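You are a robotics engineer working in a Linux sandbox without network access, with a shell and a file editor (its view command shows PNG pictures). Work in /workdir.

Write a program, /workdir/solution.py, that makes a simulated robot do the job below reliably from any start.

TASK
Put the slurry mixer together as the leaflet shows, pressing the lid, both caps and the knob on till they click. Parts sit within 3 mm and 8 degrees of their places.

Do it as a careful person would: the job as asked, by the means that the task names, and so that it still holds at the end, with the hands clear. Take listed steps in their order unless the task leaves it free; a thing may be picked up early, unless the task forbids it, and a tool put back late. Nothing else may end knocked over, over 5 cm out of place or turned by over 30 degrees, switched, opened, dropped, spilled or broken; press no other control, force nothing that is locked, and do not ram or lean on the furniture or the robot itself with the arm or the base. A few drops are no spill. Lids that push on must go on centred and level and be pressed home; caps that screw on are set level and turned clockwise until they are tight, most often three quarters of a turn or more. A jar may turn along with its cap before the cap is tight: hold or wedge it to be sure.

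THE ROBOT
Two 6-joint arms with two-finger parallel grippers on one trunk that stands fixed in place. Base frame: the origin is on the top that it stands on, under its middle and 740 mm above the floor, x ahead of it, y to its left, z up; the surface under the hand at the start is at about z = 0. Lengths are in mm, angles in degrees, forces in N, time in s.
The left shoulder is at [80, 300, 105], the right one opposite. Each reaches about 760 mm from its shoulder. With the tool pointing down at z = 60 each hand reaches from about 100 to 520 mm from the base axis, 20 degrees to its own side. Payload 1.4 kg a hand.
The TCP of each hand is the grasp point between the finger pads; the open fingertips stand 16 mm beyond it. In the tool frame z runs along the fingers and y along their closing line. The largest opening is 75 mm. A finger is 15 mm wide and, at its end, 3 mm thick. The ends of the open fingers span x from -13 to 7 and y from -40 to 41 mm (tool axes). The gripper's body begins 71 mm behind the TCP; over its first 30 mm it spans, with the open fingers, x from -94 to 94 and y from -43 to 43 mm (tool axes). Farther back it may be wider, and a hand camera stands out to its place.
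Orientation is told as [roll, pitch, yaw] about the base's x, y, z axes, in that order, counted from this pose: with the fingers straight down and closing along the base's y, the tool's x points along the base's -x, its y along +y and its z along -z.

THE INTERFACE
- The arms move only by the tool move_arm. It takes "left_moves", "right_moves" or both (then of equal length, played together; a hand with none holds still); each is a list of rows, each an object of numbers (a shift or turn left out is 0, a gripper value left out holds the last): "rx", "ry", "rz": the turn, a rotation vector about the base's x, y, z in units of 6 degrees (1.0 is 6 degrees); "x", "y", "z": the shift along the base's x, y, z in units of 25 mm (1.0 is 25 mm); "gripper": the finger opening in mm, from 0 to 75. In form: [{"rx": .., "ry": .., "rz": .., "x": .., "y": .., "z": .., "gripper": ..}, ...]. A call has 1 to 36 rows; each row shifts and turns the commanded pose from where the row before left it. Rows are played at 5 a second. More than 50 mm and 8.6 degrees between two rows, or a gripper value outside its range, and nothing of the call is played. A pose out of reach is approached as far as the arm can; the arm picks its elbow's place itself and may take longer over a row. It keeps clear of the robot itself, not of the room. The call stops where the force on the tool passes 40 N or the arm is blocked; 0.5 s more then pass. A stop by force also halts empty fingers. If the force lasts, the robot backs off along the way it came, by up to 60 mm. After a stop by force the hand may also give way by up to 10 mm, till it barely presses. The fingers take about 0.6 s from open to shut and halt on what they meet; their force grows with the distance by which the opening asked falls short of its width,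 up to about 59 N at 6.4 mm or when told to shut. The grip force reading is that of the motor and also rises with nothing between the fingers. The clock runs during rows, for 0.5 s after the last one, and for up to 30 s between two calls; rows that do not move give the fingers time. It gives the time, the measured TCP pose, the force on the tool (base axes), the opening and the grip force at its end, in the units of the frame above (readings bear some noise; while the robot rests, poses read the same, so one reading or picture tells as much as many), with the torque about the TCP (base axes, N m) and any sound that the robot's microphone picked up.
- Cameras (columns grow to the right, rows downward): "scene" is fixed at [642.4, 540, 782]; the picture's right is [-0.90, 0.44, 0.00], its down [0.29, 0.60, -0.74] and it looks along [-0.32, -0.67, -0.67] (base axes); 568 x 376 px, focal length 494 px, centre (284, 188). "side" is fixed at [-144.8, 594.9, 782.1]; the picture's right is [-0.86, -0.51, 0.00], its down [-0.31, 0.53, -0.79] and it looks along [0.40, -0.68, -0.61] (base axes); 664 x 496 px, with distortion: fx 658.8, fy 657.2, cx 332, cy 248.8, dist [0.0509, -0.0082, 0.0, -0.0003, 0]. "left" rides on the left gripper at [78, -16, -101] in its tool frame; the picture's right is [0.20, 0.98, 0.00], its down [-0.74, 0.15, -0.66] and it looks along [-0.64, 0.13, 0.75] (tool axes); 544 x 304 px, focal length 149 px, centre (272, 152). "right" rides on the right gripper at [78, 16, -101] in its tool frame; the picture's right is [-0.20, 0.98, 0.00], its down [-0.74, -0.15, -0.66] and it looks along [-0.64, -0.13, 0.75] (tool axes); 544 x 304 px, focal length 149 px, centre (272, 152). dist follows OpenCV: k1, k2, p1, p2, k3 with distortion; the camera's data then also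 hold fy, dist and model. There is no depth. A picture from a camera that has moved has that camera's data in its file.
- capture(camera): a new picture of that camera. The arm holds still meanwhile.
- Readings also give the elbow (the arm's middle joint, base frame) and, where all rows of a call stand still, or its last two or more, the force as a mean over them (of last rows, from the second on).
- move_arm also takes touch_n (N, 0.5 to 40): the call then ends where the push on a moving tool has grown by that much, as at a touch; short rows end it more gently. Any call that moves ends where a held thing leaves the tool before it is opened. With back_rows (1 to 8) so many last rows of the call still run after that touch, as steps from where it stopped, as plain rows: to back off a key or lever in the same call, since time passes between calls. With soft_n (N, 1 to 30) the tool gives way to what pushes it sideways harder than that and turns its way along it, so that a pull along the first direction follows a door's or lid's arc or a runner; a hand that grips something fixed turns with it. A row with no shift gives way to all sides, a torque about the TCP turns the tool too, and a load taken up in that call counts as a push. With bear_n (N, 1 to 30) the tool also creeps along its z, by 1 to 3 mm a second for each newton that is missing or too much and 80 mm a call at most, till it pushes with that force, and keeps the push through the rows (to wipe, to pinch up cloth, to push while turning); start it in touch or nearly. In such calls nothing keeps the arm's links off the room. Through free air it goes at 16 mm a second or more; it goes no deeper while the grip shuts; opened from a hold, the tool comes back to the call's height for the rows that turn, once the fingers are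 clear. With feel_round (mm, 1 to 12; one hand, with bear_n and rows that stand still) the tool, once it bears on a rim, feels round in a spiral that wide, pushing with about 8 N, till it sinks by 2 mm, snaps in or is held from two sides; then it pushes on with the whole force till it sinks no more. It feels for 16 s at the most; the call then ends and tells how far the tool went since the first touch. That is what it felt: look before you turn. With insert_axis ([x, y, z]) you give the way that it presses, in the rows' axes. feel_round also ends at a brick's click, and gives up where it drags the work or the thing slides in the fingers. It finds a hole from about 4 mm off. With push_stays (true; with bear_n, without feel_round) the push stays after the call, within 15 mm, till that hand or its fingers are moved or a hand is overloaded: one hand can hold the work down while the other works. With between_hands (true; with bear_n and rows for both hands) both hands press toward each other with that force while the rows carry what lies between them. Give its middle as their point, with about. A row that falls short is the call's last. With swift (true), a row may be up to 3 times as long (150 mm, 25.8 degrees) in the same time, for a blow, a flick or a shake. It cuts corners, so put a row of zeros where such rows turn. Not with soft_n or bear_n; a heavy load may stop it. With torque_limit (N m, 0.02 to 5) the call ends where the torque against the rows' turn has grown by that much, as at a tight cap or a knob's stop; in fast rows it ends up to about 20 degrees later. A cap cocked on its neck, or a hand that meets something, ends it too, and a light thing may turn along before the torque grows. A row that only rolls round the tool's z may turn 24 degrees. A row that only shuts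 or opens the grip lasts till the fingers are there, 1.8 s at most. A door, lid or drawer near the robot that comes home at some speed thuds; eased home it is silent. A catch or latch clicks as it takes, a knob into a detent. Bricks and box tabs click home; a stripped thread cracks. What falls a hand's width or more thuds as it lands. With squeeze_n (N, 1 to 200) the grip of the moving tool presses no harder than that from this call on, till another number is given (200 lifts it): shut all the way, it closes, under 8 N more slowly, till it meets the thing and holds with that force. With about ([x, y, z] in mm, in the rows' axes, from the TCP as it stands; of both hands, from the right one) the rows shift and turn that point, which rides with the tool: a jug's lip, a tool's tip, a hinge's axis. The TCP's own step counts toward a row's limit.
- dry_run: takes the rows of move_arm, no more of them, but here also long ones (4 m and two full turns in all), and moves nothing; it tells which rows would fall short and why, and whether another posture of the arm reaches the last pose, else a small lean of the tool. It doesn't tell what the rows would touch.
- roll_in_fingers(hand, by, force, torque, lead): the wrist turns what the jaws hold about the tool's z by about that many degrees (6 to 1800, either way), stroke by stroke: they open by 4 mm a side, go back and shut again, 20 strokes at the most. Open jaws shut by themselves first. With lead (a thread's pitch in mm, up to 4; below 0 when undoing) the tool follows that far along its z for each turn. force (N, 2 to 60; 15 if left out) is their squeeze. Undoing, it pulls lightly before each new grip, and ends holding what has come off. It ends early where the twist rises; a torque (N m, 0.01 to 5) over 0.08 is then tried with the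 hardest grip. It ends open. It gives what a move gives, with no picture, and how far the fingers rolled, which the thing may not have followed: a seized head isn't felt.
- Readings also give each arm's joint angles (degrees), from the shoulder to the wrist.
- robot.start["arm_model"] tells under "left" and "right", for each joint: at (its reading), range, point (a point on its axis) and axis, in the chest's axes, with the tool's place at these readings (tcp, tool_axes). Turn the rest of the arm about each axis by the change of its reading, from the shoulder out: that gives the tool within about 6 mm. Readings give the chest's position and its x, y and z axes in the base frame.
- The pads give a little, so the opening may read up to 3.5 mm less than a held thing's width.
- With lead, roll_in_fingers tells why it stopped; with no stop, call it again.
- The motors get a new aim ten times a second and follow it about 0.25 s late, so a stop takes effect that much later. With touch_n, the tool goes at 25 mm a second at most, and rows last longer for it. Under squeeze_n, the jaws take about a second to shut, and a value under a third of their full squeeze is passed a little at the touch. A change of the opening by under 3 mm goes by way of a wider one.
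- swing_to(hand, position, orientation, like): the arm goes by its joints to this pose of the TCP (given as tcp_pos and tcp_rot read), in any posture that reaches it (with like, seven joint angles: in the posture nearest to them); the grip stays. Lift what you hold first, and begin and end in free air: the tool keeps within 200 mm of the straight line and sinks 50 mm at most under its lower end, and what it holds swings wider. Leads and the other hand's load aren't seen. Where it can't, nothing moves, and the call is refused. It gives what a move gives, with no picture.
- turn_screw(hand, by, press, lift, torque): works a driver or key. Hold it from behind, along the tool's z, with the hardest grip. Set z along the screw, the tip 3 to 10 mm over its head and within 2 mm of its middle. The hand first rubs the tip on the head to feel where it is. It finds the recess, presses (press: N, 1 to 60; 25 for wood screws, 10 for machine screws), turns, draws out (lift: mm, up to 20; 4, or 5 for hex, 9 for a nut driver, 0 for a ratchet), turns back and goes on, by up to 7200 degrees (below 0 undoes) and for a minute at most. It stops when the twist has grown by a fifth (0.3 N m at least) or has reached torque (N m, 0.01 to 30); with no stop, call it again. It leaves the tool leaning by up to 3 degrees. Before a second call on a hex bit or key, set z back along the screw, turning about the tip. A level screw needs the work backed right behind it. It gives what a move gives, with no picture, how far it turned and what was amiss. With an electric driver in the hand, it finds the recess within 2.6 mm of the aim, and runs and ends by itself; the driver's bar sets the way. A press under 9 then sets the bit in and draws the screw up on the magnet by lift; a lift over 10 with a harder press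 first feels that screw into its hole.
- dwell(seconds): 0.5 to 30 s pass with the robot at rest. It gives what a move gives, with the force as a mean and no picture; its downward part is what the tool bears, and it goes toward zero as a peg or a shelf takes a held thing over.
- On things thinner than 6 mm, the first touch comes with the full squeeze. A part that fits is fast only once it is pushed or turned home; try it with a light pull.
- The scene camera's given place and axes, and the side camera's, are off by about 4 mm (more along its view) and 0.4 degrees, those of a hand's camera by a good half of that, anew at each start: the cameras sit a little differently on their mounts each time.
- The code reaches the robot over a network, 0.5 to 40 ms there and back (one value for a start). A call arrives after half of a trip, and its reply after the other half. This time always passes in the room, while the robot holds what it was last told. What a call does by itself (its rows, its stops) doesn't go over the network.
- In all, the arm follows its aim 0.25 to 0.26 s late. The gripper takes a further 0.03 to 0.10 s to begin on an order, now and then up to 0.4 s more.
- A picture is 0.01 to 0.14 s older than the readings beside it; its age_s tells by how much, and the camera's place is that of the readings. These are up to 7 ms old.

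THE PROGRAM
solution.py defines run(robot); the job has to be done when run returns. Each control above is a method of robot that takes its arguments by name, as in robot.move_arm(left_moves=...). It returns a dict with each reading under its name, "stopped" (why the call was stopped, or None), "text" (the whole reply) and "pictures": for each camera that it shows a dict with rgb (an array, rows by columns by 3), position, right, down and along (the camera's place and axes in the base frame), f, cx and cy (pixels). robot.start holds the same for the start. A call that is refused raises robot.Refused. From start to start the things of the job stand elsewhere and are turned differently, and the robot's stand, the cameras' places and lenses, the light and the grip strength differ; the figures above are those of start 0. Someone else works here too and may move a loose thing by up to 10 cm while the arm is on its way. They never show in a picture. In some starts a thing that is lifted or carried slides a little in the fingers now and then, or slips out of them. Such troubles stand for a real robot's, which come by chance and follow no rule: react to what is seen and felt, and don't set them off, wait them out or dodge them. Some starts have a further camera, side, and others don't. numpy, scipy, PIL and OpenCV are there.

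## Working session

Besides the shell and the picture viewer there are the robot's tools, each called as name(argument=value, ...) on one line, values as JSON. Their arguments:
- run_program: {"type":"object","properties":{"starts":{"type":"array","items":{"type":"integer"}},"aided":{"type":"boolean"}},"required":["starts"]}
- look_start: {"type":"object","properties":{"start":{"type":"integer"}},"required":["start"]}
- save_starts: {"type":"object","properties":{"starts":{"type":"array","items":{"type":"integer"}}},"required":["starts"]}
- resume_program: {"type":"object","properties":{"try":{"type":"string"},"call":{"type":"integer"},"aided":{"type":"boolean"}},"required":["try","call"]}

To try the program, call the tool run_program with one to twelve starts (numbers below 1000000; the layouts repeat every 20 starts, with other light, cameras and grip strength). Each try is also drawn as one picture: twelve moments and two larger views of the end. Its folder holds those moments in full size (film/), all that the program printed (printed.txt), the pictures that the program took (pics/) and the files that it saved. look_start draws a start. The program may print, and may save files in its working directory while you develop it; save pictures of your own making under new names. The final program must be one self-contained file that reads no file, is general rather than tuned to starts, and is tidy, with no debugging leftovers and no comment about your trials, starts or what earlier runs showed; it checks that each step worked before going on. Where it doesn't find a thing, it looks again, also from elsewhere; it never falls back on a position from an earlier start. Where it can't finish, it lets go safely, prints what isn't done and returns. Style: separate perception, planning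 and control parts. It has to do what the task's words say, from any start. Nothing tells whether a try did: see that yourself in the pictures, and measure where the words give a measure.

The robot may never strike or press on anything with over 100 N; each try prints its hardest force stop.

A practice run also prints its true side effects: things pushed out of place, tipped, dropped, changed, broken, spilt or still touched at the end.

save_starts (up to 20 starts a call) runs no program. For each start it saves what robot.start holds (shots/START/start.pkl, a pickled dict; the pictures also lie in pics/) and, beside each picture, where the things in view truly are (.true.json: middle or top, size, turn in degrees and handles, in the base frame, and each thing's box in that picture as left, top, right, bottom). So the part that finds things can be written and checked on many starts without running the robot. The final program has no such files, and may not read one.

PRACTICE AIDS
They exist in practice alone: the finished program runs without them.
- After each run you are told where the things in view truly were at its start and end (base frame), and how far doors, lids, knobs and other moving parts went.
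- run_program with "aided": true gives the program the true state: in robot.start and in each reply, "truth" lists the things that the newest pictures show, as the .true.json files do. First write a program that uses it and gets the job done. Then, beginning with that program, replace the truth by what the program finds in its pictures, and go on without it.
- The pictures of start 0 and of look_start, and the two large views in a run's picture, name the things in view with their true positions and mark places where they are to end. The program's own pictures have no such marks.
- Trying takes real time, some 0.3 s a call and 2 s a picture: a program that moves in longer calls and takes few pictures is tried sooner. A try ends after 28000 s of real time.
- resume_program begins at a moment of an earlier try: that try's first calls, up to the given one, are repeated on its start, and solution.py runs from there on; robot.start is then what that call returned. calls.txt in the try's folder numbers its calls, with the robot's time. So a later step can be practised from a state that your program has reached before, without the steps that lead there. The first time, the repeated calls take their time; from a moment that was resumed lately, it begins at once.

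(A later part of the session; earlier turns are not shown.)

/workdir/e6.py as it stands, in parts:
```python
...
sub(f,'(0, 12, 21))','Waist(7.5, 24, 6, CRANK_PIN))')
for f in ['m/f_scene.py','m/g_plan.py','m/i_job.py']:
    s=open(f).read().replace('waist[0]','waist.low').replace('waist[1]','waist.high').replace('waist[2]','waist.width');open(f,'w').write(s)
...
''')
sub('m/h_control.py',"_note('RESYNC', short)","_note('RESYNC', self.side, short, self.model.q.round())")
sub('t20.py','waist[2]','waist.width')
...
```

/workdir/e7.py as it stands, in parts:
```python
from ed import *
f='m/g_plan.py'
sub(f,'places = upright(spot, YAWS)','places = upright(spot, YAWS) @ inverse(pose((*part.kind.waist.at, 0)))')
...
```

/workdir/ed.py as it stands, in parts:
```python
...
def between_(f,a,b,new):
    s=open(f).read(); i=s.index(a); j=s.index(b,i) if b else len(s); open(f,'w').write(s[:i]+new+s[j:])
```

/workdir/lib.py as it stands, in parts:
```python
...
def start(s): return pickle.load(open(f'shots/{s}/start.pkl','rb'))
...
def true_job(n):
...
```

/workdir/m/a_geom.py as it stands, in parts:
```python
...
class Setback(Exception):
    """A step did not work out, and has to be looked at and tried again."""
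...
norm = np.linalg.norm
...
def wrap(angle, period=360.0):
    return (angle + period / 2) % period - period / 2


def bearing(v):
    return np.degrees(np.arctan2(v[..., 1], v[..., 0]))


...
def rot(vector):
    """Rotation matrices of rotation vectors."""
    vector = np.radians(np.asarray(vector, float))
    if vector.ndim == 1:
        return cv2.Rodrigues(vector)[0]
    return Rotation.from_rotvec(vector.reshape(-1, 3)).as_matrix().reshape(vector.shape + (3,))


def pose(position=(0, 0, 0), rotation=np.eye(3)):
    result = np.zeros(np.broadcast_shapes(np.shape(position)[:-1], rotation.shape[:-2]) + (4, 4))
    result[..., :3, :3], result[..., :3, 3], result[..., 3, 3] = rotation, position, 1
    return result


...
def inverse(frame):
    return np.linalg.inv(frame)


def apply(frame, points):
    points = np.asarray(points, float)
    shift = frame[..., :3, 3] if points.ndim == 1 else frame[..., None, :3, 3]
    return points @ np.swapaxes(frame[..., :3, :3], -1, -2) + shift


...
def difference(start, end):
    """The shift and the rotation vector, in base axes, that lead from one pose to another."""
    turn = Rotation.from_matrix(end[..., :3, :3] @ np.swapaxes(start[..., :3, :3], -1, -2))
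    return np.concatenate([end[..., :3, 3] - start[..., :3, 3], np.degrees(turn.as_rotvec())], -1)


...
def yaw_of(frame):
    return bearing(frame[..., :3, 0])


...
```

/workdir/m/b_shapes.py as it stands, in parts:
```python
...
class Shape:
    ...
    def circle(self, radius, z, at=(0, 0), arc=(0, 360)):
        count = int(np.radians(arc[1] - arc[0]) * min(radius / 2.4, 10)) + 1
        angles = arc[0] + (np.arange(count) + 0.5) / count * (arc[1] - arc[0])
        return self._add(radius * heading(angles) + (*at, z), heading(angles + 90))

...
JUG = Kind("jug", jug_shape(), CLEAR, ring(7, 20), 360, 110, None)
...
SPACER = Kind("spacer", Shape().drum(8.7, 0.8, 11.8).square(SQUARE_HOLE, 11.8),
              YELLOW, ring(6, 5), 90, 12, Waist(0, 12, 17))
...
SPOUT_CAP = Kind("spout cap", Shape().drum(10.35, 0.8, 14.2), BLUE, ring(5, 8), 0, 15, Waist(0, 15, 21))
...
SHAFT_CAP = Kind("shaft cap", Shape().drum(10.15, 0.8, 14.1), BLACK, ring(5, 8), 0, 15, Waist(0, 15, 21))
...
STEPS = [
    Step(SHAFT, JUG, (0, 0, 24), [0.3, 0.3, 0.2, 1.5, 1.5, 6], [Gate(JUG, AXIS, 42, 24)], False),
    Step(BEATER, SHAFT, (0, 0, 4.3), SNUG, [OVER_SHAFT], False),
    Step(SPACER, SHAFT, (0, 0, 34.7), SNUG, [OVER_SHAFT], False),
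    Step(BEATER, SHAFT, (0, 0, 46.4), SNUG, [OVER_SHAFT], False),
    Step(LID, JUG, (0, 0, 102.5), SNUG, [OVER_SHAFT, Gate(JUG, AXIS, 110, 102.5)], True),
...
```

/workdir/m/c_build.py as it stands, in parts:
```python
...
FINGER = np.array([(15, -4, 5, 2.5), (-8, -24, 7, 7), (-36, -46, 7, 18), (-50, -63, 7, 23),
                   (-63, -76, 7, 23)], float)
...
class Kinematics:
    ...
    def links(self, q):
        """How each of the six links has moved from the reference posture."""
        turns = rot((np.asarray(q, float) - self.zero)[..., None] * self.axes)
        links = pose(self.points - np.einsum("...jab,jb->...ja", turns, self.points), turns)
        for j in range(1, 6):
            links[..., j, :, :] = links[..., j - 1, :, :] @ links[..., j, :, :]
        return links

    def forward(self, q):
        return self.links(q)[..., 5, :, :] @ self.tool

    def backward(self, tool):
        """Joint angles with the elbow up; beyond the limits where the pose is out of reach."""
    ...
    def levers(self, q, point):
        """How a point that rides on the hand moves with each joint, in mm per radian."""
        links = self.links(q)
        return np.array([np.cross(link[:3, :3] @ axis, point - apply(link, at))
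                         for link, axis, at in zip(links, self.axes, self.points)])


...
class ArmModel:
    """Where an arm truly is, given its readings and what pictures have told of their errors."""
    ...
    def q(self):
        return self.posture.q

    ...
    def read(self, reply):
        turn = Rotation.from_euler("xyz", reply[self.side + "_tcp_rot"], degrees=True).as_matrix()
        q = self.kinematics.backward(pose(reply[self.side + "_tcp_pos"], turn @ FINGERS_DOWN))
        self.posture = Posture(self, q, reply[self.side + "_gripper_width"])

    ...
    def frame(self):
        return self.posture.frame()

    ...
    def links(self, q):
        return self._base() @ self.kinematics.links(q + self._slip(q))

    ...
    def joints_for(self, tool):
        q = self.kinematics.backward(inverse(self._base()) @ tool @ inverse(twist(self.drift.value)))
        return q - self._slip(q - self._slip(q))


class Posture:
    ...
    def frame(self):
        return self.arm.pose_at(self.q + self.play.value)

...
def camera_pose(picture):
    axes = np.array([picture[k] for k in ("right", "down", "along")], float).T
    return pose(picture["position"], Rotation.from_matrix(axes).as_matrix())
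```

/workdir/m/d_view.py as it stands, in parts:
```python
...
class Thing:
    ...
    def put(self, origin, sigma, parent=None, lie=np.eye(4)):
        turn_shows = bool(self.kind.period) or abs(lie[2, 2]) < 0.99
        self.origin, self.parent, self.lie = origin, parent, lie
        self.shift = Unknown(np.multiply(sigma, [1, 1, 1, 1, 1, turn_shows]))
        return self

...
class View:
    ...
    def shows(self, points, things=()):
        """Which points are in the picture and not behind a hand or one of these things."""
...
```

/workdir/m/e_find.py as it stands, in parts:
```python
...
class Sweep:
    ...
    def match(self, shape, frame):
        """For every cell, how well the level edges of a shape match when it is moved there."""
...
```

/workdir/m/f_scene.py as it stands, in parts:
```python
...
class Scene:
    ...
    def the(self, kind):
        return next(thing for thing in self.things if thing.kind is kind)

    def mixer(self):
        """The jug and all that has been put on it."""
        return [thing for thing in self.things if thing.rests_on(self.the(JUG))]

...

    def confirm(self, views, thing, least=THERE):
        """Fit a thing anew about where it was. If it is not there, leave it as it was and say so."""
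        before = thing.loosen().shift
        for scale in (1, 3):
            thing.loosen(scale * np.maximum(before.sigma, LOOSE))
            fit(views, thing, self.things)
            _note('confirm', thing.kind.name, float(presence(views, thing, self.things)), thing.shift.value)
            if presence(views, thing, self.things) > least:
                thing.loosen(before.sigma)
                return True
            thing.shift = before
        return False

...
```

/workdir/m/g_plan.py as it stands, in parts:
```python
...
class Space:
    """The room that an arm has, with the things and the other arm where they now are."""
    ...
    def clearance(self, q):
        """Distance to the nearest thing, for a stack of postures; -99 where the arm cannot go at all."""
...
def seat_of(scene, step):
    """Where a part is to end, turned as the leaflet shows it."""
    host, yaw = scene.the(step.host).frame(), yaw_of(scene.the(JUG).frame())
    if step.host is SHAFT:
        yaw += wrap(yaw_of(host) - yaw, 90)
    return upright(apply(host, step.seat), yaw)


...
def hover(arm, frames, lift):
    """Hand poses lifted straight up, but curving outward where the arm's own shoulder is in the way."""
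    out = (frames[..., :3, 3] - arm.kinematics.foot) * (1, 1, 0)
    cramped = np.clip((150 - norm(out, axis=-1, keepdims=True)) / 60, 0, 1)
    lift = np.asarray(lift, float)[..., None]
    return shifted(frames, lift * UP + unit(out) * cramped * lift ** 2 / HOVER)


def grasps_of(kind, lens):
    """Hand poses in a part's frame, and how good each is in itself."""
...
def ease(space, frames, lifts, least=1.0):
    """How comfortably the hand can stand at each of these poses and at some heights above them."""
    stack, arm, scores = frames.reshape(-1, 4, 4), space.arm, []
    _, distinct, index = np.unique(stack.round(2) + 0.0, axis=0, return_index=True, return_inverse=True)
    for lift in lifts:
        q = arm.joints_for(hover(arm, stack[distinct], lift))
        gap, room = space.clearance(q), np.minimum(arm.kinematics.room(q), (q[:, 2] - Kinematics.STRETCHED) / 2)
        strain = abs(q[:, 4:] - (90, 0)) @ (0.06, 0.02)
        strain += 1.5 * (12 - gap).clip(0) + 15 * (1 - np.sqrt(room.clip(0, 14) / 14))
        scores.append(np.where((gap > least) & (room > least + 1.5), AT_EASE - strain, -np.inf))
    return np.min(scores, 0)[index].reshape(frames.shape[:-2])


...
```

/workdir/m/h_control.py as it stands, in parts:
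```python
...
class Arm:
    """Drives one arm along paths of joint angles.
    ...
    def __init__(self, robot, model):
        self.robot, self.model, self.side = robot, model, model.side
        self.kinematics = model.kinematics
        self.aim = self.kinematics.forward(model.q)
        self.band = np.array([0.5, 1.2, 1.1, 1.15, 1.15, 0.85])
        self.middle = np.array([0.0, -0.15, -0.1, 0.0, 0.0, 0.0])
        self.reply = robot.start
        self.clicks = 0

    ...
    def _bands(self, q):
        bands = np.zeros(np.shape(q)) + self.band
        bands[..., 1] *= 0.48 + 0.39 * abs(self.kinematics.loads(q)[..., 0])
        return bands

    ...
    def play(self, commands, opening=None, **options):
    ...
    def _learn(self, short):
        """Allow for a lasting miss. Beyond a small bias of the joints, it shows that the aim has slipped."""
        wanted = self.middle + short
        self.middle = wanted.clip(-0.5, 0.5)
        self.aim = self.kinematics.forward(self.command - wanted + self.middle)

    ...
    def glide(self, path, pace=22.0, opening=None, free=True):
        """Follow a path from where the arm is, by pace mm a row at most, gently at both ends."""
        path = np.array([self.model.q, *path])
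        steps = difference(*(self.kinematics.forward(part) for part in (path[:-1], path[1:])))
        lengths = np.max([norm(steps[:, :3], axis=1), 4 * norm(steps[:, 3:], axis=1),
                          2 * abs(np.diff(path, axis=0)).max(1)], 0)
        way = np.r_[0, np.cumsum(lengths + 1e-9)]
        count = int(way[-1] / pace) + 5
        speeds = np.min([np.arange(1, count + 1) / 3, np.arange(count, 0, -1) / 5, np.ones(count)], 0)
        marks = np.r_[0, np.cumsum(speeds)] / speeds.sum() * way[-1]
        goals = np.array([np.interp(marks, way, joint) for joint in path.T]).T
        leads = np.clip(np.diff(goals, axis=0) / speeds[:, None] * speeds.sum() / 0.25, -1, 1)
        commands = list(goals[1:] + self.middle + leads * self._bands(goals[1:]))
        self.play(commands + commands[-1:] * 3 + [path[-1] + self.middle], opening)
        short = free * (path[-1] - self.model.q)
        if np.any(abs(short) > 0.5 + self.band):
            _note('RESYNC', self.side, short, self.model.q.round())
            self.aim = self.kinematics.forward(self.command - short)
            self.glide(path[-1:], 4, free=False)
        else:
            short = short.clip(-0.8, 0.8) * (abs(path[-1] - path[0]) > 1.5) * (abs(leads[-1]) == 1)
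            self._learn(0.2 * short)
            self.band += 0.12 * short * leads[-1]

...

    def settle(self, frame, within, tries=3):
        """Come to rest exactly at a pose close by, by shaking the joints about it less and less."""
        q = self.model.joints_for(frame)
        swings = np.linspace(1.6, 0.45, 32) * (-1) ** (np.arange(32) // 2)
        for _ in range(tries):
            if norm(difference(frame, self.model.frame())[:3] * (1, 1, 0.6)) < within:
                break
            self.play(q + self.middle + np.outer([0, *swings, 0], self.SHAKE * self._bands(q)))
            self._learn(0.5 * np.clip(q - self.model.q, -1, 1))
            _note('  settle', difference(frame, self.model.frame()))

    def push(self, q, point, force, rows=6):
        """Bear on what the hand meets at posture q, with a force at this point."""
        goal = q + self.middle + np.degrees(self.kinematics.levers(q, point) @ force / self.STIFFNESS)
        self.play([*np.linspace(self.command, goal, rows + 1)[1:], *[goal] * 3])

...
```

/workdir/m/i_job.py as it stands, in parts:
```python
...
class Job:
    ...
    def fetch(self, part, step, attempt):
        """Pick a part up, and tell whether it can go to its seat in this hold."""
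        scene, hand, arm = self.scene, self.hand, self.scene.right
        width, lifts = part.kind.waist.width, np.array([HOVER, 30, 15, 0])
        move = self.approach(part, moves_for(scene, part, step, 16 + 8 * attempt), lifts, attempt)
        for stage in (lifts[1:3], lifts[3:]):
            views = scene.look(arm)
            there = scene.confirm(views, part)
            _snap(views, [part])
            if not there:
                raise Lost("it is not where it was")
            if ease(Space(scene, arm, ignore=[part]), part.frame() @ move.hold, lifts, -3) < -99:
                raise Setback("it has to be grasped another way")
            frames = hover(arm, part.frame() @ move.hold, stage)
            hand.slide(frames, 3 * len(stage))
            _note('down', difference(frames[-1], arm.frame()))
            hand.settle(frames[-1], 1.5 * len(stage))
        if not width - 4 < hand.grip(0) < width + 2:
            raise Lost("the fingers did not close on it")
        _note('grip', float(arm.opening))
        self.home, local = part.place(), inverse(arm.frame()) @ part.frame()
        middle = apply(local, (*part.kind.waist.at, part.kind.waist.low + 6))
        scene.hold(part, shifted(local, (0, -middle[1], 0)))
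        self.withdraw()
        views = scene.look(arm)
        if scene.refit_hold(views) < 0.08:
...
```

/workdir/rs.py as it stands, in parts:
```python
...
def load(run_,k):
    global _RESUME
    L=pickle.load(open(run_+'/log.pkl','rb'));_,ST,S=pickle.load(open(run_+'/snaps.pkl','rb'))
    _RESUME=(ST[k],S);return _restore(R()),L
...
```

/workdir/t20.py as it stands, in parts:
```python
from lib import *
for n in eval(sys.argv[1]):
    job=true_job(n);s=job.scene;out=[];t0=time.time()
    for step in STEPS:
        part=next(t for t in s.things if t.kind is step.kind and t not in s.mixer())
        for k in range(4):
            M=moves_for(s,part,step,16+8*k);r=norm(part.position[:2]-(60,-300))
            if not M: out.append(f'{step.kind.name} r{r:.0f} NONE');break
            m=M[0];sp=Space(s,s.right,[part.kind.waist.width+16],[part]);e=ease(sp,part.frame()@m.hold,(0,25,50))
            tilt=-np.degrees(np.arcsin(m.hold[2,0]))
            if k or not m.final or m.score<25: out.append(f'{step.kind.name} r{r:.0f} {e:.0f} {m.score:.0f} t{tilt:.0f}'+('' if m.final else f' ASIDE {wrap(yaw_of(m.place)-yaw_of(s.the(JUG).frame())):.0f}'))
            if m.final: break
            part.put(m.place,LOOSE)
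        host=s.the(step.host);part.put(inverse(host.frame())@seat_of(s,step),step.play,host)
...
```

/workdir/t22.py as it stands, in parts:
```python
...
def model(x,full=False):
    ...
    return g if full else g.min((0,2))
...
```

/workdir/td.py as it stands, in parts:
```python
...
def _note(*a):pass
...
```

```bash
cd /workdir && cat cq.py; cat > cq2.py <<'E'
from lib import *
L=pickle.load(open('runs/'+sys.argv[1]+'/log.pkl','rb'));a,b=eval(sys.argv[2]);side=(sys.argv+['right'])[3]
A=ArmModel(L[0][2],side);K=A.kinematics;aim=K.forward(A.q)
for i,(n,kw,o) in enumerate(L):
    if n=='move_arm' and side+'_moves' in kw and 'refused' not in o:
        for r in kw[side+'_moves']:
            s=np.array([r[k] for k in Arm.ROW_KEYS])*Arm.ROW_UNITS
            aim=pose(aim[:3,3]+s[:3],rot(s[3:])@aim[:3,:3])
        A.read(o)
        if a<=i<=b: print(i,len(kw[side+'_moves']),A.q.round(),(A.q-K.backward(aim)).round(1),difference(aim,K.forward(A.q)).round(1),o[side+'_gripper_width'])
E
python3 cq2.py 020_start14 140,200
```

```text
from lib import *
L=pickle.load(open('runs/'+sys.argv[1]+'/log.pkl','rb'));a,b=eval(sys.argv[2]);S=L[0][2];A=ArmModel(S,'right');K=A.kinematics;aim=K.forward(A.q)
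for i,(name,kw,o) in enumerate(L):
    if name=='move_arm' and 'right_moves' in kw and 'text' in o:
        C=[]
        for r in kw['right_moves']:
            st=np.array([r[k] for k in Arm.ROW_KEYS])*Arm.ROW_UNITS;aim=pose(aim[:3,3]+st[:3],rot(st[3:])@aim[:3,:3]);C.append(K.backward(aim))
        A.read(o)
        if a<=i<=b: print(i,len(C),'cmd',C[-1].round(1),'q-cmd',(A.q-C[-1]).round(1),'F',o['right_ft_force'],(np.array(o['right_joint angles'])[JOINTS]-A.q).round(1) if len(sys.argv)>3 else '')
        if o['stopped'] or 'out of reach' in o['text']:
            if a<=i<=b: print(o['text'].split('\n')[-1][-200:])
            aim=K.forward(A.q)
140 25 [50. 28. 52. 70. 90. 60.] [-0.   0.3 -0.1  0.1 -0.1  0. ] [ 0.1  0.4 -1.9 -0.2  0.3  0. ] 0.0
142 20 [ 35.  33.  41.  84. 100. 105.] [-0.   0.3 -0.4  0.4 -0.1 -0. ] [-0.3 -0.3 -0.9 -0.1  0.3  0. ] 0.0
144 19 [ 55.  10.  70.  84.  80. 112.] [-0.1  0.1  0.3  0.1 -0.3 -0.1] [-0.9 -0.4 -2.  -0.2  0.5  0.2] 0.0
146 17 [ 25.  -5.  88.  84.  80. 112.] [-0.2  0.1  0.2  0.1  0.  -0.1] [ 0.1 -1.4 -1.8 -0.2  0.3 -0.1] 0.0
148 26 [  0. -20.  95.  70.  90.   0.] [ 0.1  0.3 -0.1  0.2 -0.1  0.1] [ 0.   0.6 -1.2  0.1  0.5  0. ] 0.0
150 30 [  17.   35.   74.   74.   50. -101.] [-0.  -0.1  0.4  0.2  0.2  0.3] [-2.4 -1.3 -1.2 -0.4  0.6 -0.2] 32.9
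152 14 [  17.   36.   79.   67.   50. -102.] [-0.  -0.2  0.  -0.3  0.2  0. ] [ 1.4 -0.3  1.  -0.1 -0.5 -0. ] 32.9
154 14 [  17.   37.   81.   64.   49. -102.] [-0.1 -1.  -0.6 -0.9 -1.   0.1] [ 7.   4.2 10.6  1.7 -2.  -0.2] 32.7
155 35 [  17.   37.   81.   65.   48. -102.] [-0.2 -0.8 -0.6 -0.7 -1.7  0.6] [ 6.   4.7 10.4  2.1 -1.2 -0.8] 32.7
156 35 [  17.   37.   81.   65.   48. -102.] [-0.3 -1.1 -1.  -0.9 -2.1  0.6] [ 9.2  6.5 14.8  2.8 -1.9 -0.9] 32.7
157 35 [  17.   37.   81.   65.   48. -101.] [-0.6 -1.2 -1.4 -0.6 -2.9  1.3] [ 9.8  6.8 18.   3.4 -1.4 -1.8] 32.7
158 4 [  17.   37.   81.   66.   50. -102.] [-0.3 -1.3 -1.2  0.2 -1.1  0.6] [ 7.1  2.6 15.5  1.5 -1.5 -0.9] 11.1
159 4 [  17.   37.   81.   66.   50. -102.] [-0.4 -1.3 -0.9 -0.1 -1.3  0.7] [ 6.9  2.8 14.5  1.8 -1.5 -1. ] 21.1
160 16 [  17.   36.   74.   76.   50. -102.] [-0.3  0.4  0.3 -0.  -0.7  0.6] [-1.1 -0.9 -2.8  0.3  1.2 -0.9] 21.1
161 13 [  17.   36.   72.   76.   50. -102.] [-0.3  0.6 -0.2 -0.   0.   0.4] [ 1.2 -1.9 -3.9 -0.3  0.6 -0.6] 21.1
163 30 [  2. -17.  92.  73.  93.  -0.] [-0.   0.2  0.1  0.   0.   0.2] [ 0.2 -0.1 -1.4  0.1  0.3 -0.2] 21.1
164 12 [  0. -20.  95.  70.  90.  -0.] [ 0.2  0.2 -0.1  0.2  0.4  0.1] [-0.2 -0.4 -0.5 -0.3  0.3 -0.1] 21.1
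165 13 [-10.  -5.  88.  85.  90.  -0.] [ 0.1  0.1  0.3  0.2  0.  -0.1] [-1.4  0.3 -1.4  0.   0.5  0.1] 0.0
167 27 [ -21.   -3.   86.   86.   89. -111.] [-0.2  0.2  0.8 -0.8  0.3 -0.2] [ 1.1 -2.2 -4.2 -0.2  0.3 -0.1] 0.0
168 11 [ -20.   -5.   87.   85.   90. -110.] [ 0.1  0.2 -0.2  0.2  0.  -0.1] [ 0.6  0.5 -0.2  0.   0.2  0.3] 0.0
170 16 [-20.  20.  58.  84. 101. -70.] [-0.4  0.2  0.  -0.2  0.3  0.1] [-0.6 -3.3 -1.1 -0.2  0.1 -0.5] 0.0
172 20 [  5.  33.  41.  84.  86. -89.] [-0.   0.5 -0.5 -0.2  0.2  0.2] [ 2.6 -0.5 -0.5 -0.1 -0.3 -0.3] 0.0
174 16 [  20.   -5.   87.   85.   99. -113.] [-0.1  0.2 -0.1  0.2  0.  -0.2] [ 0.2 -0.7 -0.9 -0.2  0.3  0. ] 0.0
176 21 [ 26. -20.  99.  79.  92. -39.] [-0.2  0.1  0.1  0.2  0.  -0.2] [-0.1 -1.2 -0.8 -0.2  0.3 -0. ] 0.0
177 10 [ 25. -20. 100.  78.  90. -40.] [ 0.1  0.2 -0.1  0.2  0.3  0.1] [-0.4 -0.7 -0.4 -0.3  0.2 -0.2] 0.0
179 20 [11. 20. 58. 84. 90. 11.] [-0.1  0.5 -0.2  0.2 -1.2 -0. ] [ 0.2  2.8 -2.   1.1  0.7  0.3] 0.0
181 21 [ 35.  25.  53.  84.  80. -29.] [ 0.1  0.4 -0.1  0.4 -0.1  0.2] [-1.4  0.4 -2.4 -0.3  0.7 -0. ] 0.0
183 16 [ 58.  -5.  88.  84.  96. -20.] [0.2 0.1 0.4 0.5 0.1 0.2] [-2.2 -2.3 -2.2 -0.9  0.5 -0. ] 0.0
185 25 [51. 30. 48. 73. 92. 61.] [-0.   0.7 -0.5  0.7 -0.  -0. ] [-0.1 -0.5 -3.6 -0.7  0.6 -0. ] 0.0
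186 11 [50. 28. 52. 70. 90. 60.] [-0.1  0.7 -0.1  0.6  0.2 -0.1] [ 0.6 -1.4 -6.1 -1.1  0.6 -0.1] 0.0
188 20 [ 36.  33.  40.  84. 102. 105.] [ 0.   0.1  0.2 -0.5 -0.  -0. ] [ 1.4  1.2 -1.5  0.1 -0.1  0.1] 0.0
189 10 [ 35.  33.  42.  84. 100. 105.] [-0.   0.   1.1 -0.2  0.1 -0.3] [-0.8 -1.1 -5.8 -0.7  0.6  0.2] 0.0
191 19 [ 55.  10.  69.  85.  80. 112.] [ 0.   0.3 -0.  -0.  -0.1 -0.3] [ 0.   0.9 -1.8 -0.2  0.2  0.3] 0.0
193 17 [ 25.  -5.  87.  85.  80. 112.] [-0.2  0.1  0.  -0.1  0.1 -0.2] [ 1.3 -0.8 -0.7 -0.1 -0.  -0.1] 0.0
195 26 [ -1. -18.  93.  73.  89.  -1.] [ 0.   0.2  0.1  0.2 -0.1 -0.1] [-0.5  0.3 -1.6  0.   0.5  0.1] 0.0
196 11 [  0. -20.  95.  70.  90.   0.] [0.  0.2 0.1 0.4 0.  0.1] [-1.1  0.2 -2.1  0.1  0.7 -0.1] 0.0
198 30 [ 17.  34.  75.  71.  48. -97.] [ 0.   0.   0.  -1.   0.1  0.2] [ 3.4  1.  -0.2  0.1 -0.8 -0.1] 32.9
199 10 [ 17.  34.  77.  71.  50. -97.] [ 0.   0.4  0.4  0.2 -0.   0.1] [-2.8 -0.4 -4.3 -0.3  1.   0. ] 32.9
```

```bash
cd /workdir && cat > cq3.py <<'E'
from lib import *
for run_ in sys.argv[1:]:
  L=pickle.load(open('runs/'+run_+'/log.pkl','rb'))
  for side in ('right','left'):
    A=ArmModel(L[0][2],side);K=A.kinematics;aim=K.forward(A.q);X=[];Y=[];I=[]
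    for i,(n,kw,o) in enumerate(L):
        if n=='move_arm' and side+'_moves' in kw and 'refused' not in o:
            for r in kw[side+'_moves']:
                s=np.array([r[k] for k in Arm.ROW_KEYS])*Arm.ROW_UNITS
                aim=pose(aim[:3,3]+s[:3],rot(s[3:])@aim[:3,:3])
            A.read(o);q=A.q
            if o['stopped'] or 'out of reach' in o['text']: break
            ax=np.array([l[:3,:3]@a for l,a in zip(K.links(q),K.axes)])
            tau=K.levers(q,K.forward(q)[:3,3])@o[side+'_ft_force']+ax@o[side+'_wrist_torque']*1000
            X.append(np.degrees(tau/Arm.STIFFNESS));Y.append(q-K.backward(aim));I.append(i)
    X=np.array(X);Y=np.array(Y);D=Y-X
    print(run_,side,len(X),'slope',np.array([np.polyfit(X[:,j],Y[:,j],1)[0] for j in range(6)]),'sdY',Y.std(0),'mean',D.mean(0),'sd',D.std(0),'max',abs(D).max(0))
    for k in np.argsort(-abs(D).max(1))[:2]: print('   ',I[k],X[k],Y[k])
E
timeout 500 python3 cq3.py 020_start14 020_start2 020_start9
```

```text
020_start14 right 267 slope [ 0.36  0.35  0.45 -0.    0.57  0.17] sdY [0.17 0.43 0.49 0.84 0.67 0.33] mean [-0.03  0.24  0.14  1.16 -0.1  -0.05] sd [0.22 0.5  0.52 3.37 0.6  0.62] max [ 0.68  1.65  2.69 10.99  1.84  1.9 ]
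    128 [ -0.16  -0.84  -1.42 -10.51   1.38  -2.03] [-0.08  0.8  -0.5   0.48  0.15 -0.13]
    185 [ -0.3   -0.54  -1.31 -10.11   0.33   1.58] [-0.04  0.68 -0.55  0.75 -0.02 -0.02]
020_start14 left 27 slope [ 0.19 -0.36  0.31 -0.01 -0.04 -0.09] sdY [0.15 0.19 0.33 0.23 0.17 0.16] mean [ 0.03  0.25  0.25  1.09 -0.29  0.1 ] sd [0.2  0.37 0.42 2.68 0.67 0.45] max [0.49 1.2  1.46 9.75 1.96 1.2 ]
    483 [-0.26 -0.83 -1.47 -9.78  0.73 -0.89] [-0.13  0.37 -0.01 -0.03 -0.18 -0.1 ]
    436 [-0.   -0.29 -0.74 -5.13  1.19 -1.11] [ 0.03  0.74 -1.12  0.08  0.1   0.09]
020_start2 right 195 slope [0.03 0.87 0.66 0.07 0.07 0.12] sdY [0.1  0.72 0.6  0.87 0.24 0.24] mean [-0.01  0.05  0.21 -0.28 -0.08 -0.02] sd [0.17 0.37 0.45 2.72 0.57 0.35] max [0.6  1.41 1.36 7.76 1.77 2.53]
    345 [ 0.13  0.93  1.55  7.78 -0.44  0.24] [-0.17  0.14  0.61  0.02 -0.12 -0.02]
    24 [-0.06  0.86  1.11  6.75 -0.33  1.4 ] [-0.14 -0.24  0.87 -0.88 -0.   -0.2 ]
020_start2 left 29 slope [-0.1  -0.12  0.26 -0.04  0.13 -0.07] sdY [0.13 0.21 0.32 0.32 0.2  0.17] mean [-0.05 -0.01  0.01 -0.73 -0.07 -0.05] sd [0.19 0.49 0.52 3.92 0.52 0.38] max [ 0.64  1.56  1.58 12.37  1.49  1.14]
    136 [-0.27  1.45  1.97 11.86 -0.08 -1.06] [ 0.02 -0.12  0.39 -0.5  -0.01  0.08]
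    172 [-0.14 -0.51 -1.17 -8.9   0.18 -0.19] [-0.2   0.48 -0.42  0.66 -0.2  -0.17]
020_start9 right 225 slope [0.17 0.8  0.73 0.09 0.31 0.13] sdY [0.13 0.59 0.62 0.85 0.46 0.22] mean [ 0.03  0.11  0.08 -0.12  0.09  0.02] sd [0.19 0.38 0.41 2.43 0.65 0.4 ] max [ 0.72  1.48  1.79 11.54  2.44  1.93]
    36 [ 0.26  1.3   1.92 11.62  0.34 -1.99] [-0.14 -0.05  0.13  0.08 -0.1  -0.06]
    274 [-0.69  0.4   1.45  6.94 -0.97  1.94] [-0.42 -0.99  1.7  -1.53 -1.06  1.34]
020_start9 left 30 slope [-0.12 -0.34  0.35 -0.06  0.    0.24] sdY [0.2  0.27 0.44 0.33 0.21 0.26] mean [0.05 0.08 0.09 0.11 0.08 0.04] sd [0.27 0.48 0.52 3.19 0.67 0.35] max [ 0.58  1.41  1.94 10.39  1.78  1.01]
    223 [-0.45 -0.76 -1.22 -9.57  1.   -0.79] [-0.06  0.65 -0.45  0.82  0.06  0.22]
    315 [ 0.18  0.79  1.24  6.39 -0.3   0.23] [-0.11  0.06  0.15 -0.06  0.04 -0.07]
```

```bash
cd /workdir && cat > st.py <<'E'
import glob,re,sys,numpy as np
R=[]
for f in sorted(glob.glob(sys.argv[1]+'/notes.txt')):
    for l in open(f):
        m=re.match(r'(\d+) +'+sys.argv[2]+r' \[(.*?)\]',l)
        if m: R.append((np.linalg.norm(np.array(m[2].split(),float)[:3]),f[5:-10],l.strip()))
R.sort()
print(len(R),np.percentile([r[0] for r in R],[50,90,95,99]))
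for r in R[-14:]: print(*r[1:])
E
python3 st.py 'runs/0[12][90]_*' down; python3 st.py 'runs/0[12][90]_*' settle
```

```text
197 [ 1.52960779  3.44946208  4.39867864 13.42746513]
019_start2 48 down [ 0.42  1.02 -3.74 -0.03  0.51  0.73]
019_start6 86 down [ 1.96  2.52  2.3   0.41 -0.54 -0.07]
020_start14 250 down [ 3.06  1.41  2.46  0.7  -1.13 -0.21]
020_start14 297 down [ 1.92  1.19  3.75  0.64 -0.56 -0.21]
019_start14 48 down [ 0.89  0.99 -4.28 -0.17  0.54  0.7 ]
020_start14 48 down [ 0.14  2.23 -4.22 -0.1   0.5   0.72]
020_start12 50 down [-0.24 -0.36 -5.04 -0.61  0.37 -0.07]
020_start9 82 down [ 2.34  3.82  2.77  0.66 -0.49 -0.23]
020_start3 50 down [-2.07 -1.48 -4.66 -0.49  0.76  0.03]
020_start14 352 down [ 4.83  2.37  2.93  0.91 -1.24 -0.08]
020_start14 203 down [ 4.22 -1.54  5.08  0.57 -0.73 -0.77]
020_start14 303 down [ 6.94  3.54 10.9   1.78 -1.52 -0.74]
020_start14 154 down [ 7.69  4.7  10.89  1.66 -2.25 -0.14]
020_start14 358 down [ 8.83  7.45 10.54  2.88 -2.   -0.8 ]
310 [1.07027886 2.11239151 3.1340565  8.31013777]
020_start14 299   settle [ 2.81  1.66  0.75  0.51 -0.37 -0.31]
019_start8 91   settle [ 0.9   2.33  2.34  0.51 -0.22  0.17]
020_start14 251   settle [ 3.07  1.6   1.18  0.61 -1.   -0.18]
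020_start14 300   settle [ 3.69 -0.15  0.62  0.22 -1.01 -0.12]
020_start14 298   settle [ 2.53  2.4   1.42  1.14 -0.42 -0.36]
020_start14 305   settle [ 1.98  4.05  0.27  0.73 -0.13 -0.73]
020_start14 353   settle [ 4.31  0.98  1.7   0.63 -0.92 -0.18]
020_start14 204   settle [ 4.97  1.08  0.65  0.48 -0.76 -0.36]
020_start14 354   settle [ 5.91  2.28  1.72  0.86 -1.17 -0.42]
020_start14 355   settle [ 7.41  2.16  2.25  0.79 -1.66 -0.29]
020_start14 304   settle [ 4.96  5.86  3.25  1.38 -0.43 -1.17]
020_start14 157   settle [ 3.07  3.51  8.62  1.91 -0.01 -1.14]
020_start14 156   settle [ 5.6   4.95  9.97  1.97 -1.26 -0.5 ]
020_start14 155   settle [ 5.48  4.86 10.27  2.01 -1.15 -0.74]
```

```bash
cd /workdir && cat ed.py && rm -rf bak/m4 && cp -r m bak/m4 && cat > e1.py <<'E'
from ed import *
between_('c_build','''    for z in (14, 10, 5, -1, -8, -17, -27, -39, -53):''','''    balls += [(-44, 0, z, 32)''','''    for z in (14, 10, 5, -1, -8, -17, -27, -39, -50, -60):
        back, front, thick = (np.interp(-z, -FINGER[:, 0], FINGER[:, k]) for k in (1, 2, 3))
        r = max(thick / 2, 2)
        for side in (1, -1):
            balls += [(x, side * (opening / 2 + r), z, r + 0.3) for x in np.linspace(back + r, front - r, 5)]
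            balls += [(x, side * (opening / 2 + thick - 2), z, 4) for x in (back + 2, front - 2) if thick > 7]
    balls += [(x, y, -77, 17) for x in (-80, -56, -32, -8) for y in (-30, 0, 30)]
    balls += [(x, y, z, 4) for x in np.linspace(-92, 4, 5) for y in (-41, 41) for z in (-66, -90)]
''')
E
sed -n 1,30p ed.py >/dev/null; grep -n "def " ed.py
```

```text
def sub(f,a,b,n=1):
    s=open(f).read(); assert s.count(a)>=1,(f,a); open(f,'w').write(s.replace(a,b) if n==0 else s.replace(a,b,n))
def between_(f,a,b,new):
    s=open(f).read(); i=s.index(a); j=s.index(b,i) if b else len(s); open(f,'w').write(s[:i]+new+s[j:])
1:def sub(f,a,b,n=1):
3:def between_(f,a,b,new):
```

```bash
cd /workdir && sed -i "s#between_('c_build'#between_('m/c_build.py'#" e1.py && cat >> e1.py <<'E'
sub('m/g_plan.py','''strain += 1.5 * (12 - gap).clip(0) + 15''','''strain += (12 - gap).clip(0) ** 2 / 4 + 15''')
sub('m/h_control.py','''        self.middle = np.array([0.0, -0.15, -0.1, 0.0, 0.0, 0.0])
''','''        self.middle = self.MIDDLE
''')
sub('m/h_control.py','''    SHAKE = ''','''    MIDDLE = np.array([0, -0.15, -0.1, 0, 0, 0])    # the lead at which a joint is pushed neither way
    SHAKE = ''')
sub('m/h_control.py','''            self.aim = self.kinematics.forward(self.command - short)
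''','''            self.middle = self.MIDDLE
            self.aim = self.kinematics.forward(self.model.q + self.middle)
''')
between_('m/h_control.py','''    def settle(self''','''    def push(self''','''    def settle(self, frame, within):
        """Come to rest exactly at a pose close by, by shaking the joints about it less and less."""
        def miss():
            return norm(difference(frame, self.model.frame())[:3] * (1, 1, 0.6))

        q = self.model.joints_for(frame)
        swings = np.linspace(1.6, 0.45, 32) * (-1) ** (np.arange(32) // 2)
        for _ in range(3):
            if within < miss() < 9:
                self.play(q + self.middle + np.outer([0, *swings, 0], self.SHAKE * self._bands(q)))
                self._learn(0.5 * np.clip(q - self.model.q, -1, 1))
                _note('  settle', difference(frame, self.model.frame()))
        return miss() < within + 2

''')
sub('m/i_job.py','''            there = scene.confirm(views, part)
''','''            there = scene.hidden(views[0], part) or scene.confirm(views, part)
''')
sub('m/i_job.py','''            hand.settle(frames[-1], 1.5 * len(stage))
''','''            if not hand.settle(frames[-1], 1.5 * len(stage)):
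                raise Setback("something is in the hand's way")
''')
sub('m/f_scene.py','''    def confirm(self''','''    def hidden(self, view, thing):
        others = [t for t in self.things if t is not thing]
        return view.shows(apply(thing.frame(), thing.kind.core), others).mean() < 0.3

    def confirm(self''')
E
python3 e1.py && (timeout 560 python3 t20.py "range(0,10)" > o1.txt & timeout 560 python3 t20.py "range(10,20)" > o2.txt; wait; cat o1.txt o2.txt)
```

```text
0 19s beater r285 25 23 t25 | spacer r582 24 19 t35 | beater r448 23 22 t25 | crank r359 23 26 t15 ASIDE 54 | crank r312 25 49 t30
1 19s beater r246 23 21 t25 | spacer r251 24 23 t25 | beater r387 24 22 t25 | spout cap r429 11 18 t-5
2 21s beater r262 25 22 t25 | spacer r87 11 -12 t-5 ASIDE 21 | spacer r282 25 23 t25 | beater r436 24 21 t25 | crank r252 22 27 t25 ASIDE -24 | crank r315 25 50 t25
3 17s beater r329 25 23 t25 | spacer r212 24 22 t25 | beater r460 25 23 t25
4 15s beater r169 23 21 t25 | spacer r250 25 23 t25 | beater r431 24 22 t25 | shaft cap r96 23 23 t-30
5 15s beater r195 23 21 t25 | spacer r446 22 21 t25 | beater r320 23 21 t25
6 15s beater r321 23 22 t25 | spacer r454 14 7 t40 | beater r448 25 23 t25
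7 17s beater r353 24 21 t25 | spacer r145 22 20 t25 | beater r414 24 21 t25 | bush r96 14 14 t-20
8 17s beater r309 24 22 t25 | spacer r474 25 23 t25 | beater r206 23 21 t25
9 19s beater r387 23 22 t25 | spacer r241 25 22 t30 | beater r452 22 20 t25 | lid r327 21 22 t25 ASIDE 40 | lid r327 22 41 t25
10 18s beater r205 23 22 t25 | spacer r351 25 23 t25 | beater r384 25 23 t25
11 19s beater r373 23 22 t25 | spacer r398 25 23 t25 | beater r464 24 22 t25 | shaft cap r116 24 25 t-20
12 18s beater r362 24 22 t25 | spacer r104 22 10 t-20 | beater r440 24 22 t25
13 20s beater r371 24 22 t25 | spacer r192 24 22 t25 | beater r438 25 23 t25 | crank r252 25 28 t25 ASIDE -52 | crank r400 22 46 t25
14 15s beater r363 23 22 t25 | spacer r420 2 -4 t45 | beater r454 22 20 t25 | lid r375 17 23 t-25
15 16s beater r253 24 22 t25 | spacer r173 24 21 t25 | beater r398 23 22 t25 | crank r262 22 28 t25 ASIDE 120 | crank r236 21 46 t25 | shaft cap r458 -4 6 t45
16 15s beater r336 25 23 t25 | spacer r321 25 21 t30 | beater r411 23 21 t25
17 16s beater r285 25 23 t25 | spacer r462 23 21 t25 | beater r410 24 22 t25
18 17s beater r328 23 21 t25 | spacer r432 23 21 t25 | beater r384 25 23 t25
19 21s beater r287 23 22 t25 | spacer r212 24 21 t25 | beater r434 24 21 t20 | lid r257 23 22 t20 ASIDE -26 | lid r257 25 44 t25 | crank r272 25 29 t25 ASIDE -56 | crank r294 25 48 t25
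```

```bash
cd /workdir && cat > d2.py <<'E'
from lib import *
for n,kind in ((14,SPACER),(15,SHAFT_CAP),(6,SPACER),(2,SPACER),(1,SPOUT_CAP)):
  for early in (1,0):
    job=true_job(n);s=job.scene;arm=s.right
    for step in STEPS:
        if step.kind is kind or early: break
        part=next(t for t in s.things if t.kind is step.kind and t not in s.mixer())
        host=s.the(step.host);part.put(inverse(host.frame())@seat_of(s,step),step.play,host)
    part=s.the(kind)
    if early: print(n,kind.name,part.position,'jug',s.the(JUG).position,yaw_of(s.the(JUG).frame()),'fence',s.fence)
    for spread in (16,9):
        sp=Space(s,arm,[kind.waist.width-2,kind.waist.width+spread],[part])
        g,m=grasps_of(kind,arm.mount[:3,3])
        F=part.frame()@g
        tilt=np.round(-np.degrees(np.arcsin(g[:,2,0]))); yaw=np.round(bearing(F[:,:3,1])-90)
        e=ease(sp,F,(0,25,50))
        gap=np.min([sp.clearance(arm.joints_for(hover(arm,F,l))) for l in (0,25,50)],0)
        print('  early' if early else '  late ',spread,' | '.join(f't{tilt[k]:.0f} y{wrap(yaw[k]):.0f} e{e[k]:.0f} g{gap[k]:.0f}' for k in [*np.argsort(-e)[:3],np.argmax(e-99*(tilt<20))]))
E
timeout 500 python3 d2.py
```

```text
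14 spacer [ 432. -104.    0.] jug [346.56 -97.15   0.  ] -83.0 fence 511.89921949920944
  early 16 t5 y7 e25 g13 | t5 y0 e24 g13 | t-0 y-7 e21 g12 | t45 y112 e2 g4
  early 9 t5 y7 e25 g13 | t5 y0 e24 g13 | t-0 y-7 e21 g12 | t45 y112 e4 g4
  late  16 t-0 y-45 e18 g7 | t-5 y-23 e15 g6 | t-0 y-38 e15 g6 | t45 y112 e2 g4
  late  9 t-0 y-45 e19 g8 | t-5 y-23 e17 g7 | t-5 y-30 e15 g6 | t45 y112 e4 g4
15 shaft cap [ 479. -116.    0.] jug [ 387. -101.    0.] -90.0 fence 501.8978319602192
  early 16 t15 y-1 e7 g4 | t-5 y-84 e-2 g2 | t45 y89 e-2 g2 | t45 y89 e-2 g2
  early 9 t15 y-1 e7 g4 | t-5 y-84 e3 g3 | t45 y89 e2 g3 | t45 y89 e2 g3
  late  16 t-5 y-84 e-2 g2 | t-10 y-91 e-4 g2 | t50 y81 e-4 g2 | t50 y81 e-4 g2
  late  9 t-5 y-84 e-0 g2 | t-10 y-91 e-2 g2 | t45 y89 e-2 g2 | t45 y89 e-2 g2
6 spacer [ 470. -105.    0.] jug [ 371.3  -113.01    0.  ] -88.0 fence 510.8653181020079
  early 16 t10 y6 e23 g10 | t10 y14 e23 g9 | t15 y14 e23 g9 | t40 y104 e14 g7
  early 9 t10 y6 e23 g10 | t10 y14 e23 g9 | t15 y14 e23 g9 | t40 y104 e14 g7
  late  16 t-30 y-91 e18 g9 | t-35 y-91 e17 g8 | t10 y-31 e17 g7 | t40 y104 e14 g7
  late  9 t-30 y-91 e18 g9 | t-35 y-91 e17 g8 | t10 y-31 e17 g7 | t40 y104 e14 g7
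2 spacer [ 125. -242.    0.] jug [ 447.13 -167.27    0.  ] 114.00000000000001 fence 510.89297575489593
  early 16 t-5 y10 e11 g5 | t-35 y-43 e8 g4 | t-5 y2 e4 g3 | t-5 y10 e11 g5
  early 9 t-5 y10 e11 g5 | t-35 y-43 e10 g5 | t-30 y-36 e7 g4 | t-5 y10 e11 g5
  late  16 t-5 y10 e11 g5 | t-35 y-43 e8 g4 | t-5 y2 e4 g3 | t-5 y10 e11 g5
  late  9 t-5 y10 e11 g5 | t-35 y-43 e10 g5 | t-30 y-36 e7 g4 | t-5 y10 e11 g5
1 spout cap [438. -97.   0.] jug [ 356. -115.    0.] -90.0 fence 507.8978319602192
  early 16 t5 y21 e25 g14 | t5 y29 e24 g10 | t5 y14 e23 g9 | t5 y21 e25 g14
  early 9 t5 y21 e25 g14 | t5 y29 e24 g10 | t5 y14 e23 g9 | t5 y21 e25 g14
  late  16 t-0 y-24 e14 g6 | t-5 y-31 e11 g5 | t-0 y-31 e9 g5 | t-0 y-24 e14 g6
  late  9 t-0 y-24 e14 g6 | t-5 y-39 e13 g6 | t-5 y-31 e11 g5 | t-0 y-24 e14 g6
```

```bash
cd /workdir && cat mont.py; cat > d3.py <<'E'
from lib import *
ims=[]
for n in (14,15,1,6,0,9):
    S=start(n);job=true_job(n);f=job.scene.fence
    p=S['pictures'].get('side') or S['pictures']['right']
    p=S['pictures']['right'];C=camera_pose(p);sc=2
    im=cv2.resize(np.asarray(p['rgb'])[...,::-1],None,fx=sc,fy=sc,interpolation=cv2.INTER_CUBIC)
    for x,c in ((f,(0,0,255)),(f+20,(0,255,0)),(f+40,(255,0,0))):
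        P=apply(inverse(C),[(x,y,0) for y in range(-500,100,10)]);P=P[P[:,2]>1]
        for u in (P[:,:2]/P[:,2:]*p['f']+(p['cx'],p['cy']))*sc: cv2.circle(im,(int(u[0]),int(u[1])),1,c,-1)
    p=S['pictures']['scene'];C=camera_pose(p);sc=4
    im=cv2.resize(np.asarray(p['rgb'])[...,::-1],None,fx=sc,fy=sc,interpolation=cv2.INTER_CUBIC)
    pr=lambda P:(lambda P:(P[:,:2]/P[:,2:]*p['f']+(p['cx'],p['cy']))*sc)(apply(inverse(C),P))
    for x,c in ((f,(0,0,255)),(f+20,(0,255,0)),(f+40,(255,0,0))):
        for u in pr([(x,y,0) for y in range(-500,100,10)]): cv2.circle(im,(int(u[0]),int(u[1])),1,c,-1)
    u=pr([(520,-120,60)])[0].astype(int)
    ims.append(np.pad(im,((300,300),(300,300),(0,0)))[u[1]+50:u[1]+550,u[0]:u[0]+600])
cv2.imwrite('v/a.png',np.vstack([np.hstack(ims[:3]),np.hstack(ims[3:])]))
E
timeout 200 python3 d3.py
```

```text
import sys,cv2,numpy as np
def mont(files,out,cols=2,scale=1,labels=None):
    ims=[cv2.imread(f) if isinstance(f,str) else f for f in files]
    ims=[cv2.resize(i,None,fx=scale,fy=scale,interpolation=cv2.INTER_CUBIC) for i in ims]
    h=max(i.shape[0] for i in ims);w=max(i.shape[1] for i in ims)
    rows=(len(ims)+cols-1)//cols
    M=np.zeros((rows*h,cols*w,3),np.uint8)
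    for k,i in enumerate(ims):
        r,c=divmod(k,cols);M[r*h:r*h+i.shape[0],c*w:c*w+i.shape[1]]=i
        l=labels[k] if labels else (files[k][-28:] if isinstance(files[k],str) else str(k))
        cv2.putText(M,str(l),(c*w+3,r*h+12),0,0.4,(0,255,255),1)
    cv2.imwrite(out,M)
if __name__=='__main__':
    mont(sys.argv[4:],sys.argv[1],int(sys.argv[2]),float(sys.argv[3]))
def plot(series,size=(420,320),title=''):
    im=np.full((size[1],size[0],3),255,np.uint8)
    X=np.concatenate([s[0] for s in series]);Y=np.concatenate([s[1] for s in series])
    x0,x1,y0,y1=X.min(),X.max()+1e-9,Y.min(),Y.max()+1e-9
    cols=[(200,0,0),(0,0,200),(0,150,0),(0,150,200),(150,0,150),(0,0,0)]
    for k,s in enumerate(series):
        P=np.c_[20+(np.array(s[0])-x0)/(x1-x0)*(size[0]-40),size[1]-20-(np.array(s[1])-y0)/(y1-y0)*(size[1]-50)].astype(np.int32)
        if len(s)<3: cv2.polylines(im,[P],False,cols[k%6],1)
        for p in P: cv2.circle(im,tuple(map(int,p)),2,cols[k%6],-1)
    cv2.putText(im,f'{title} x {x0:.2f}..{x1:.2f} y {y0:.2f}..{y1:.2f}',(25,14),0,.45,(0,0,0),1)
    return im
def crop(im,x0,y0,x1,y1,s=4,gamma=1,grid=20):
    if isinstance(im,str): im=cv2.imread(im)
    c=cv2.resize(im[y0:y1,x0:x1],None,fx=s,fy=s,interpolation=cv2.INTER_CUBIC)
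    c=(255*(c/255.)**gamma).astype(np.uint8)
    if grid:
        for x in range((x0//grid+1)*grid,x1,grid):
            cv2.putText(c,str(x),(int((x-x0+.5)*s)-10,24),0,.35,(0,255,0),1)
            for y in range((y0//grid+1)*grid,y1,grid):
                cv2.circle(c,(int((x-x0+.5)*s),int((y-y0+.5)*s)),1,(0,255,0),-1)
        for y in range((y0//grid+1)*grid,y1,grid): cv2.putText(c,str(y),(0,int((y-y0+.5)*s)+4),0,.35,(0,255,0),1)
    return c
```

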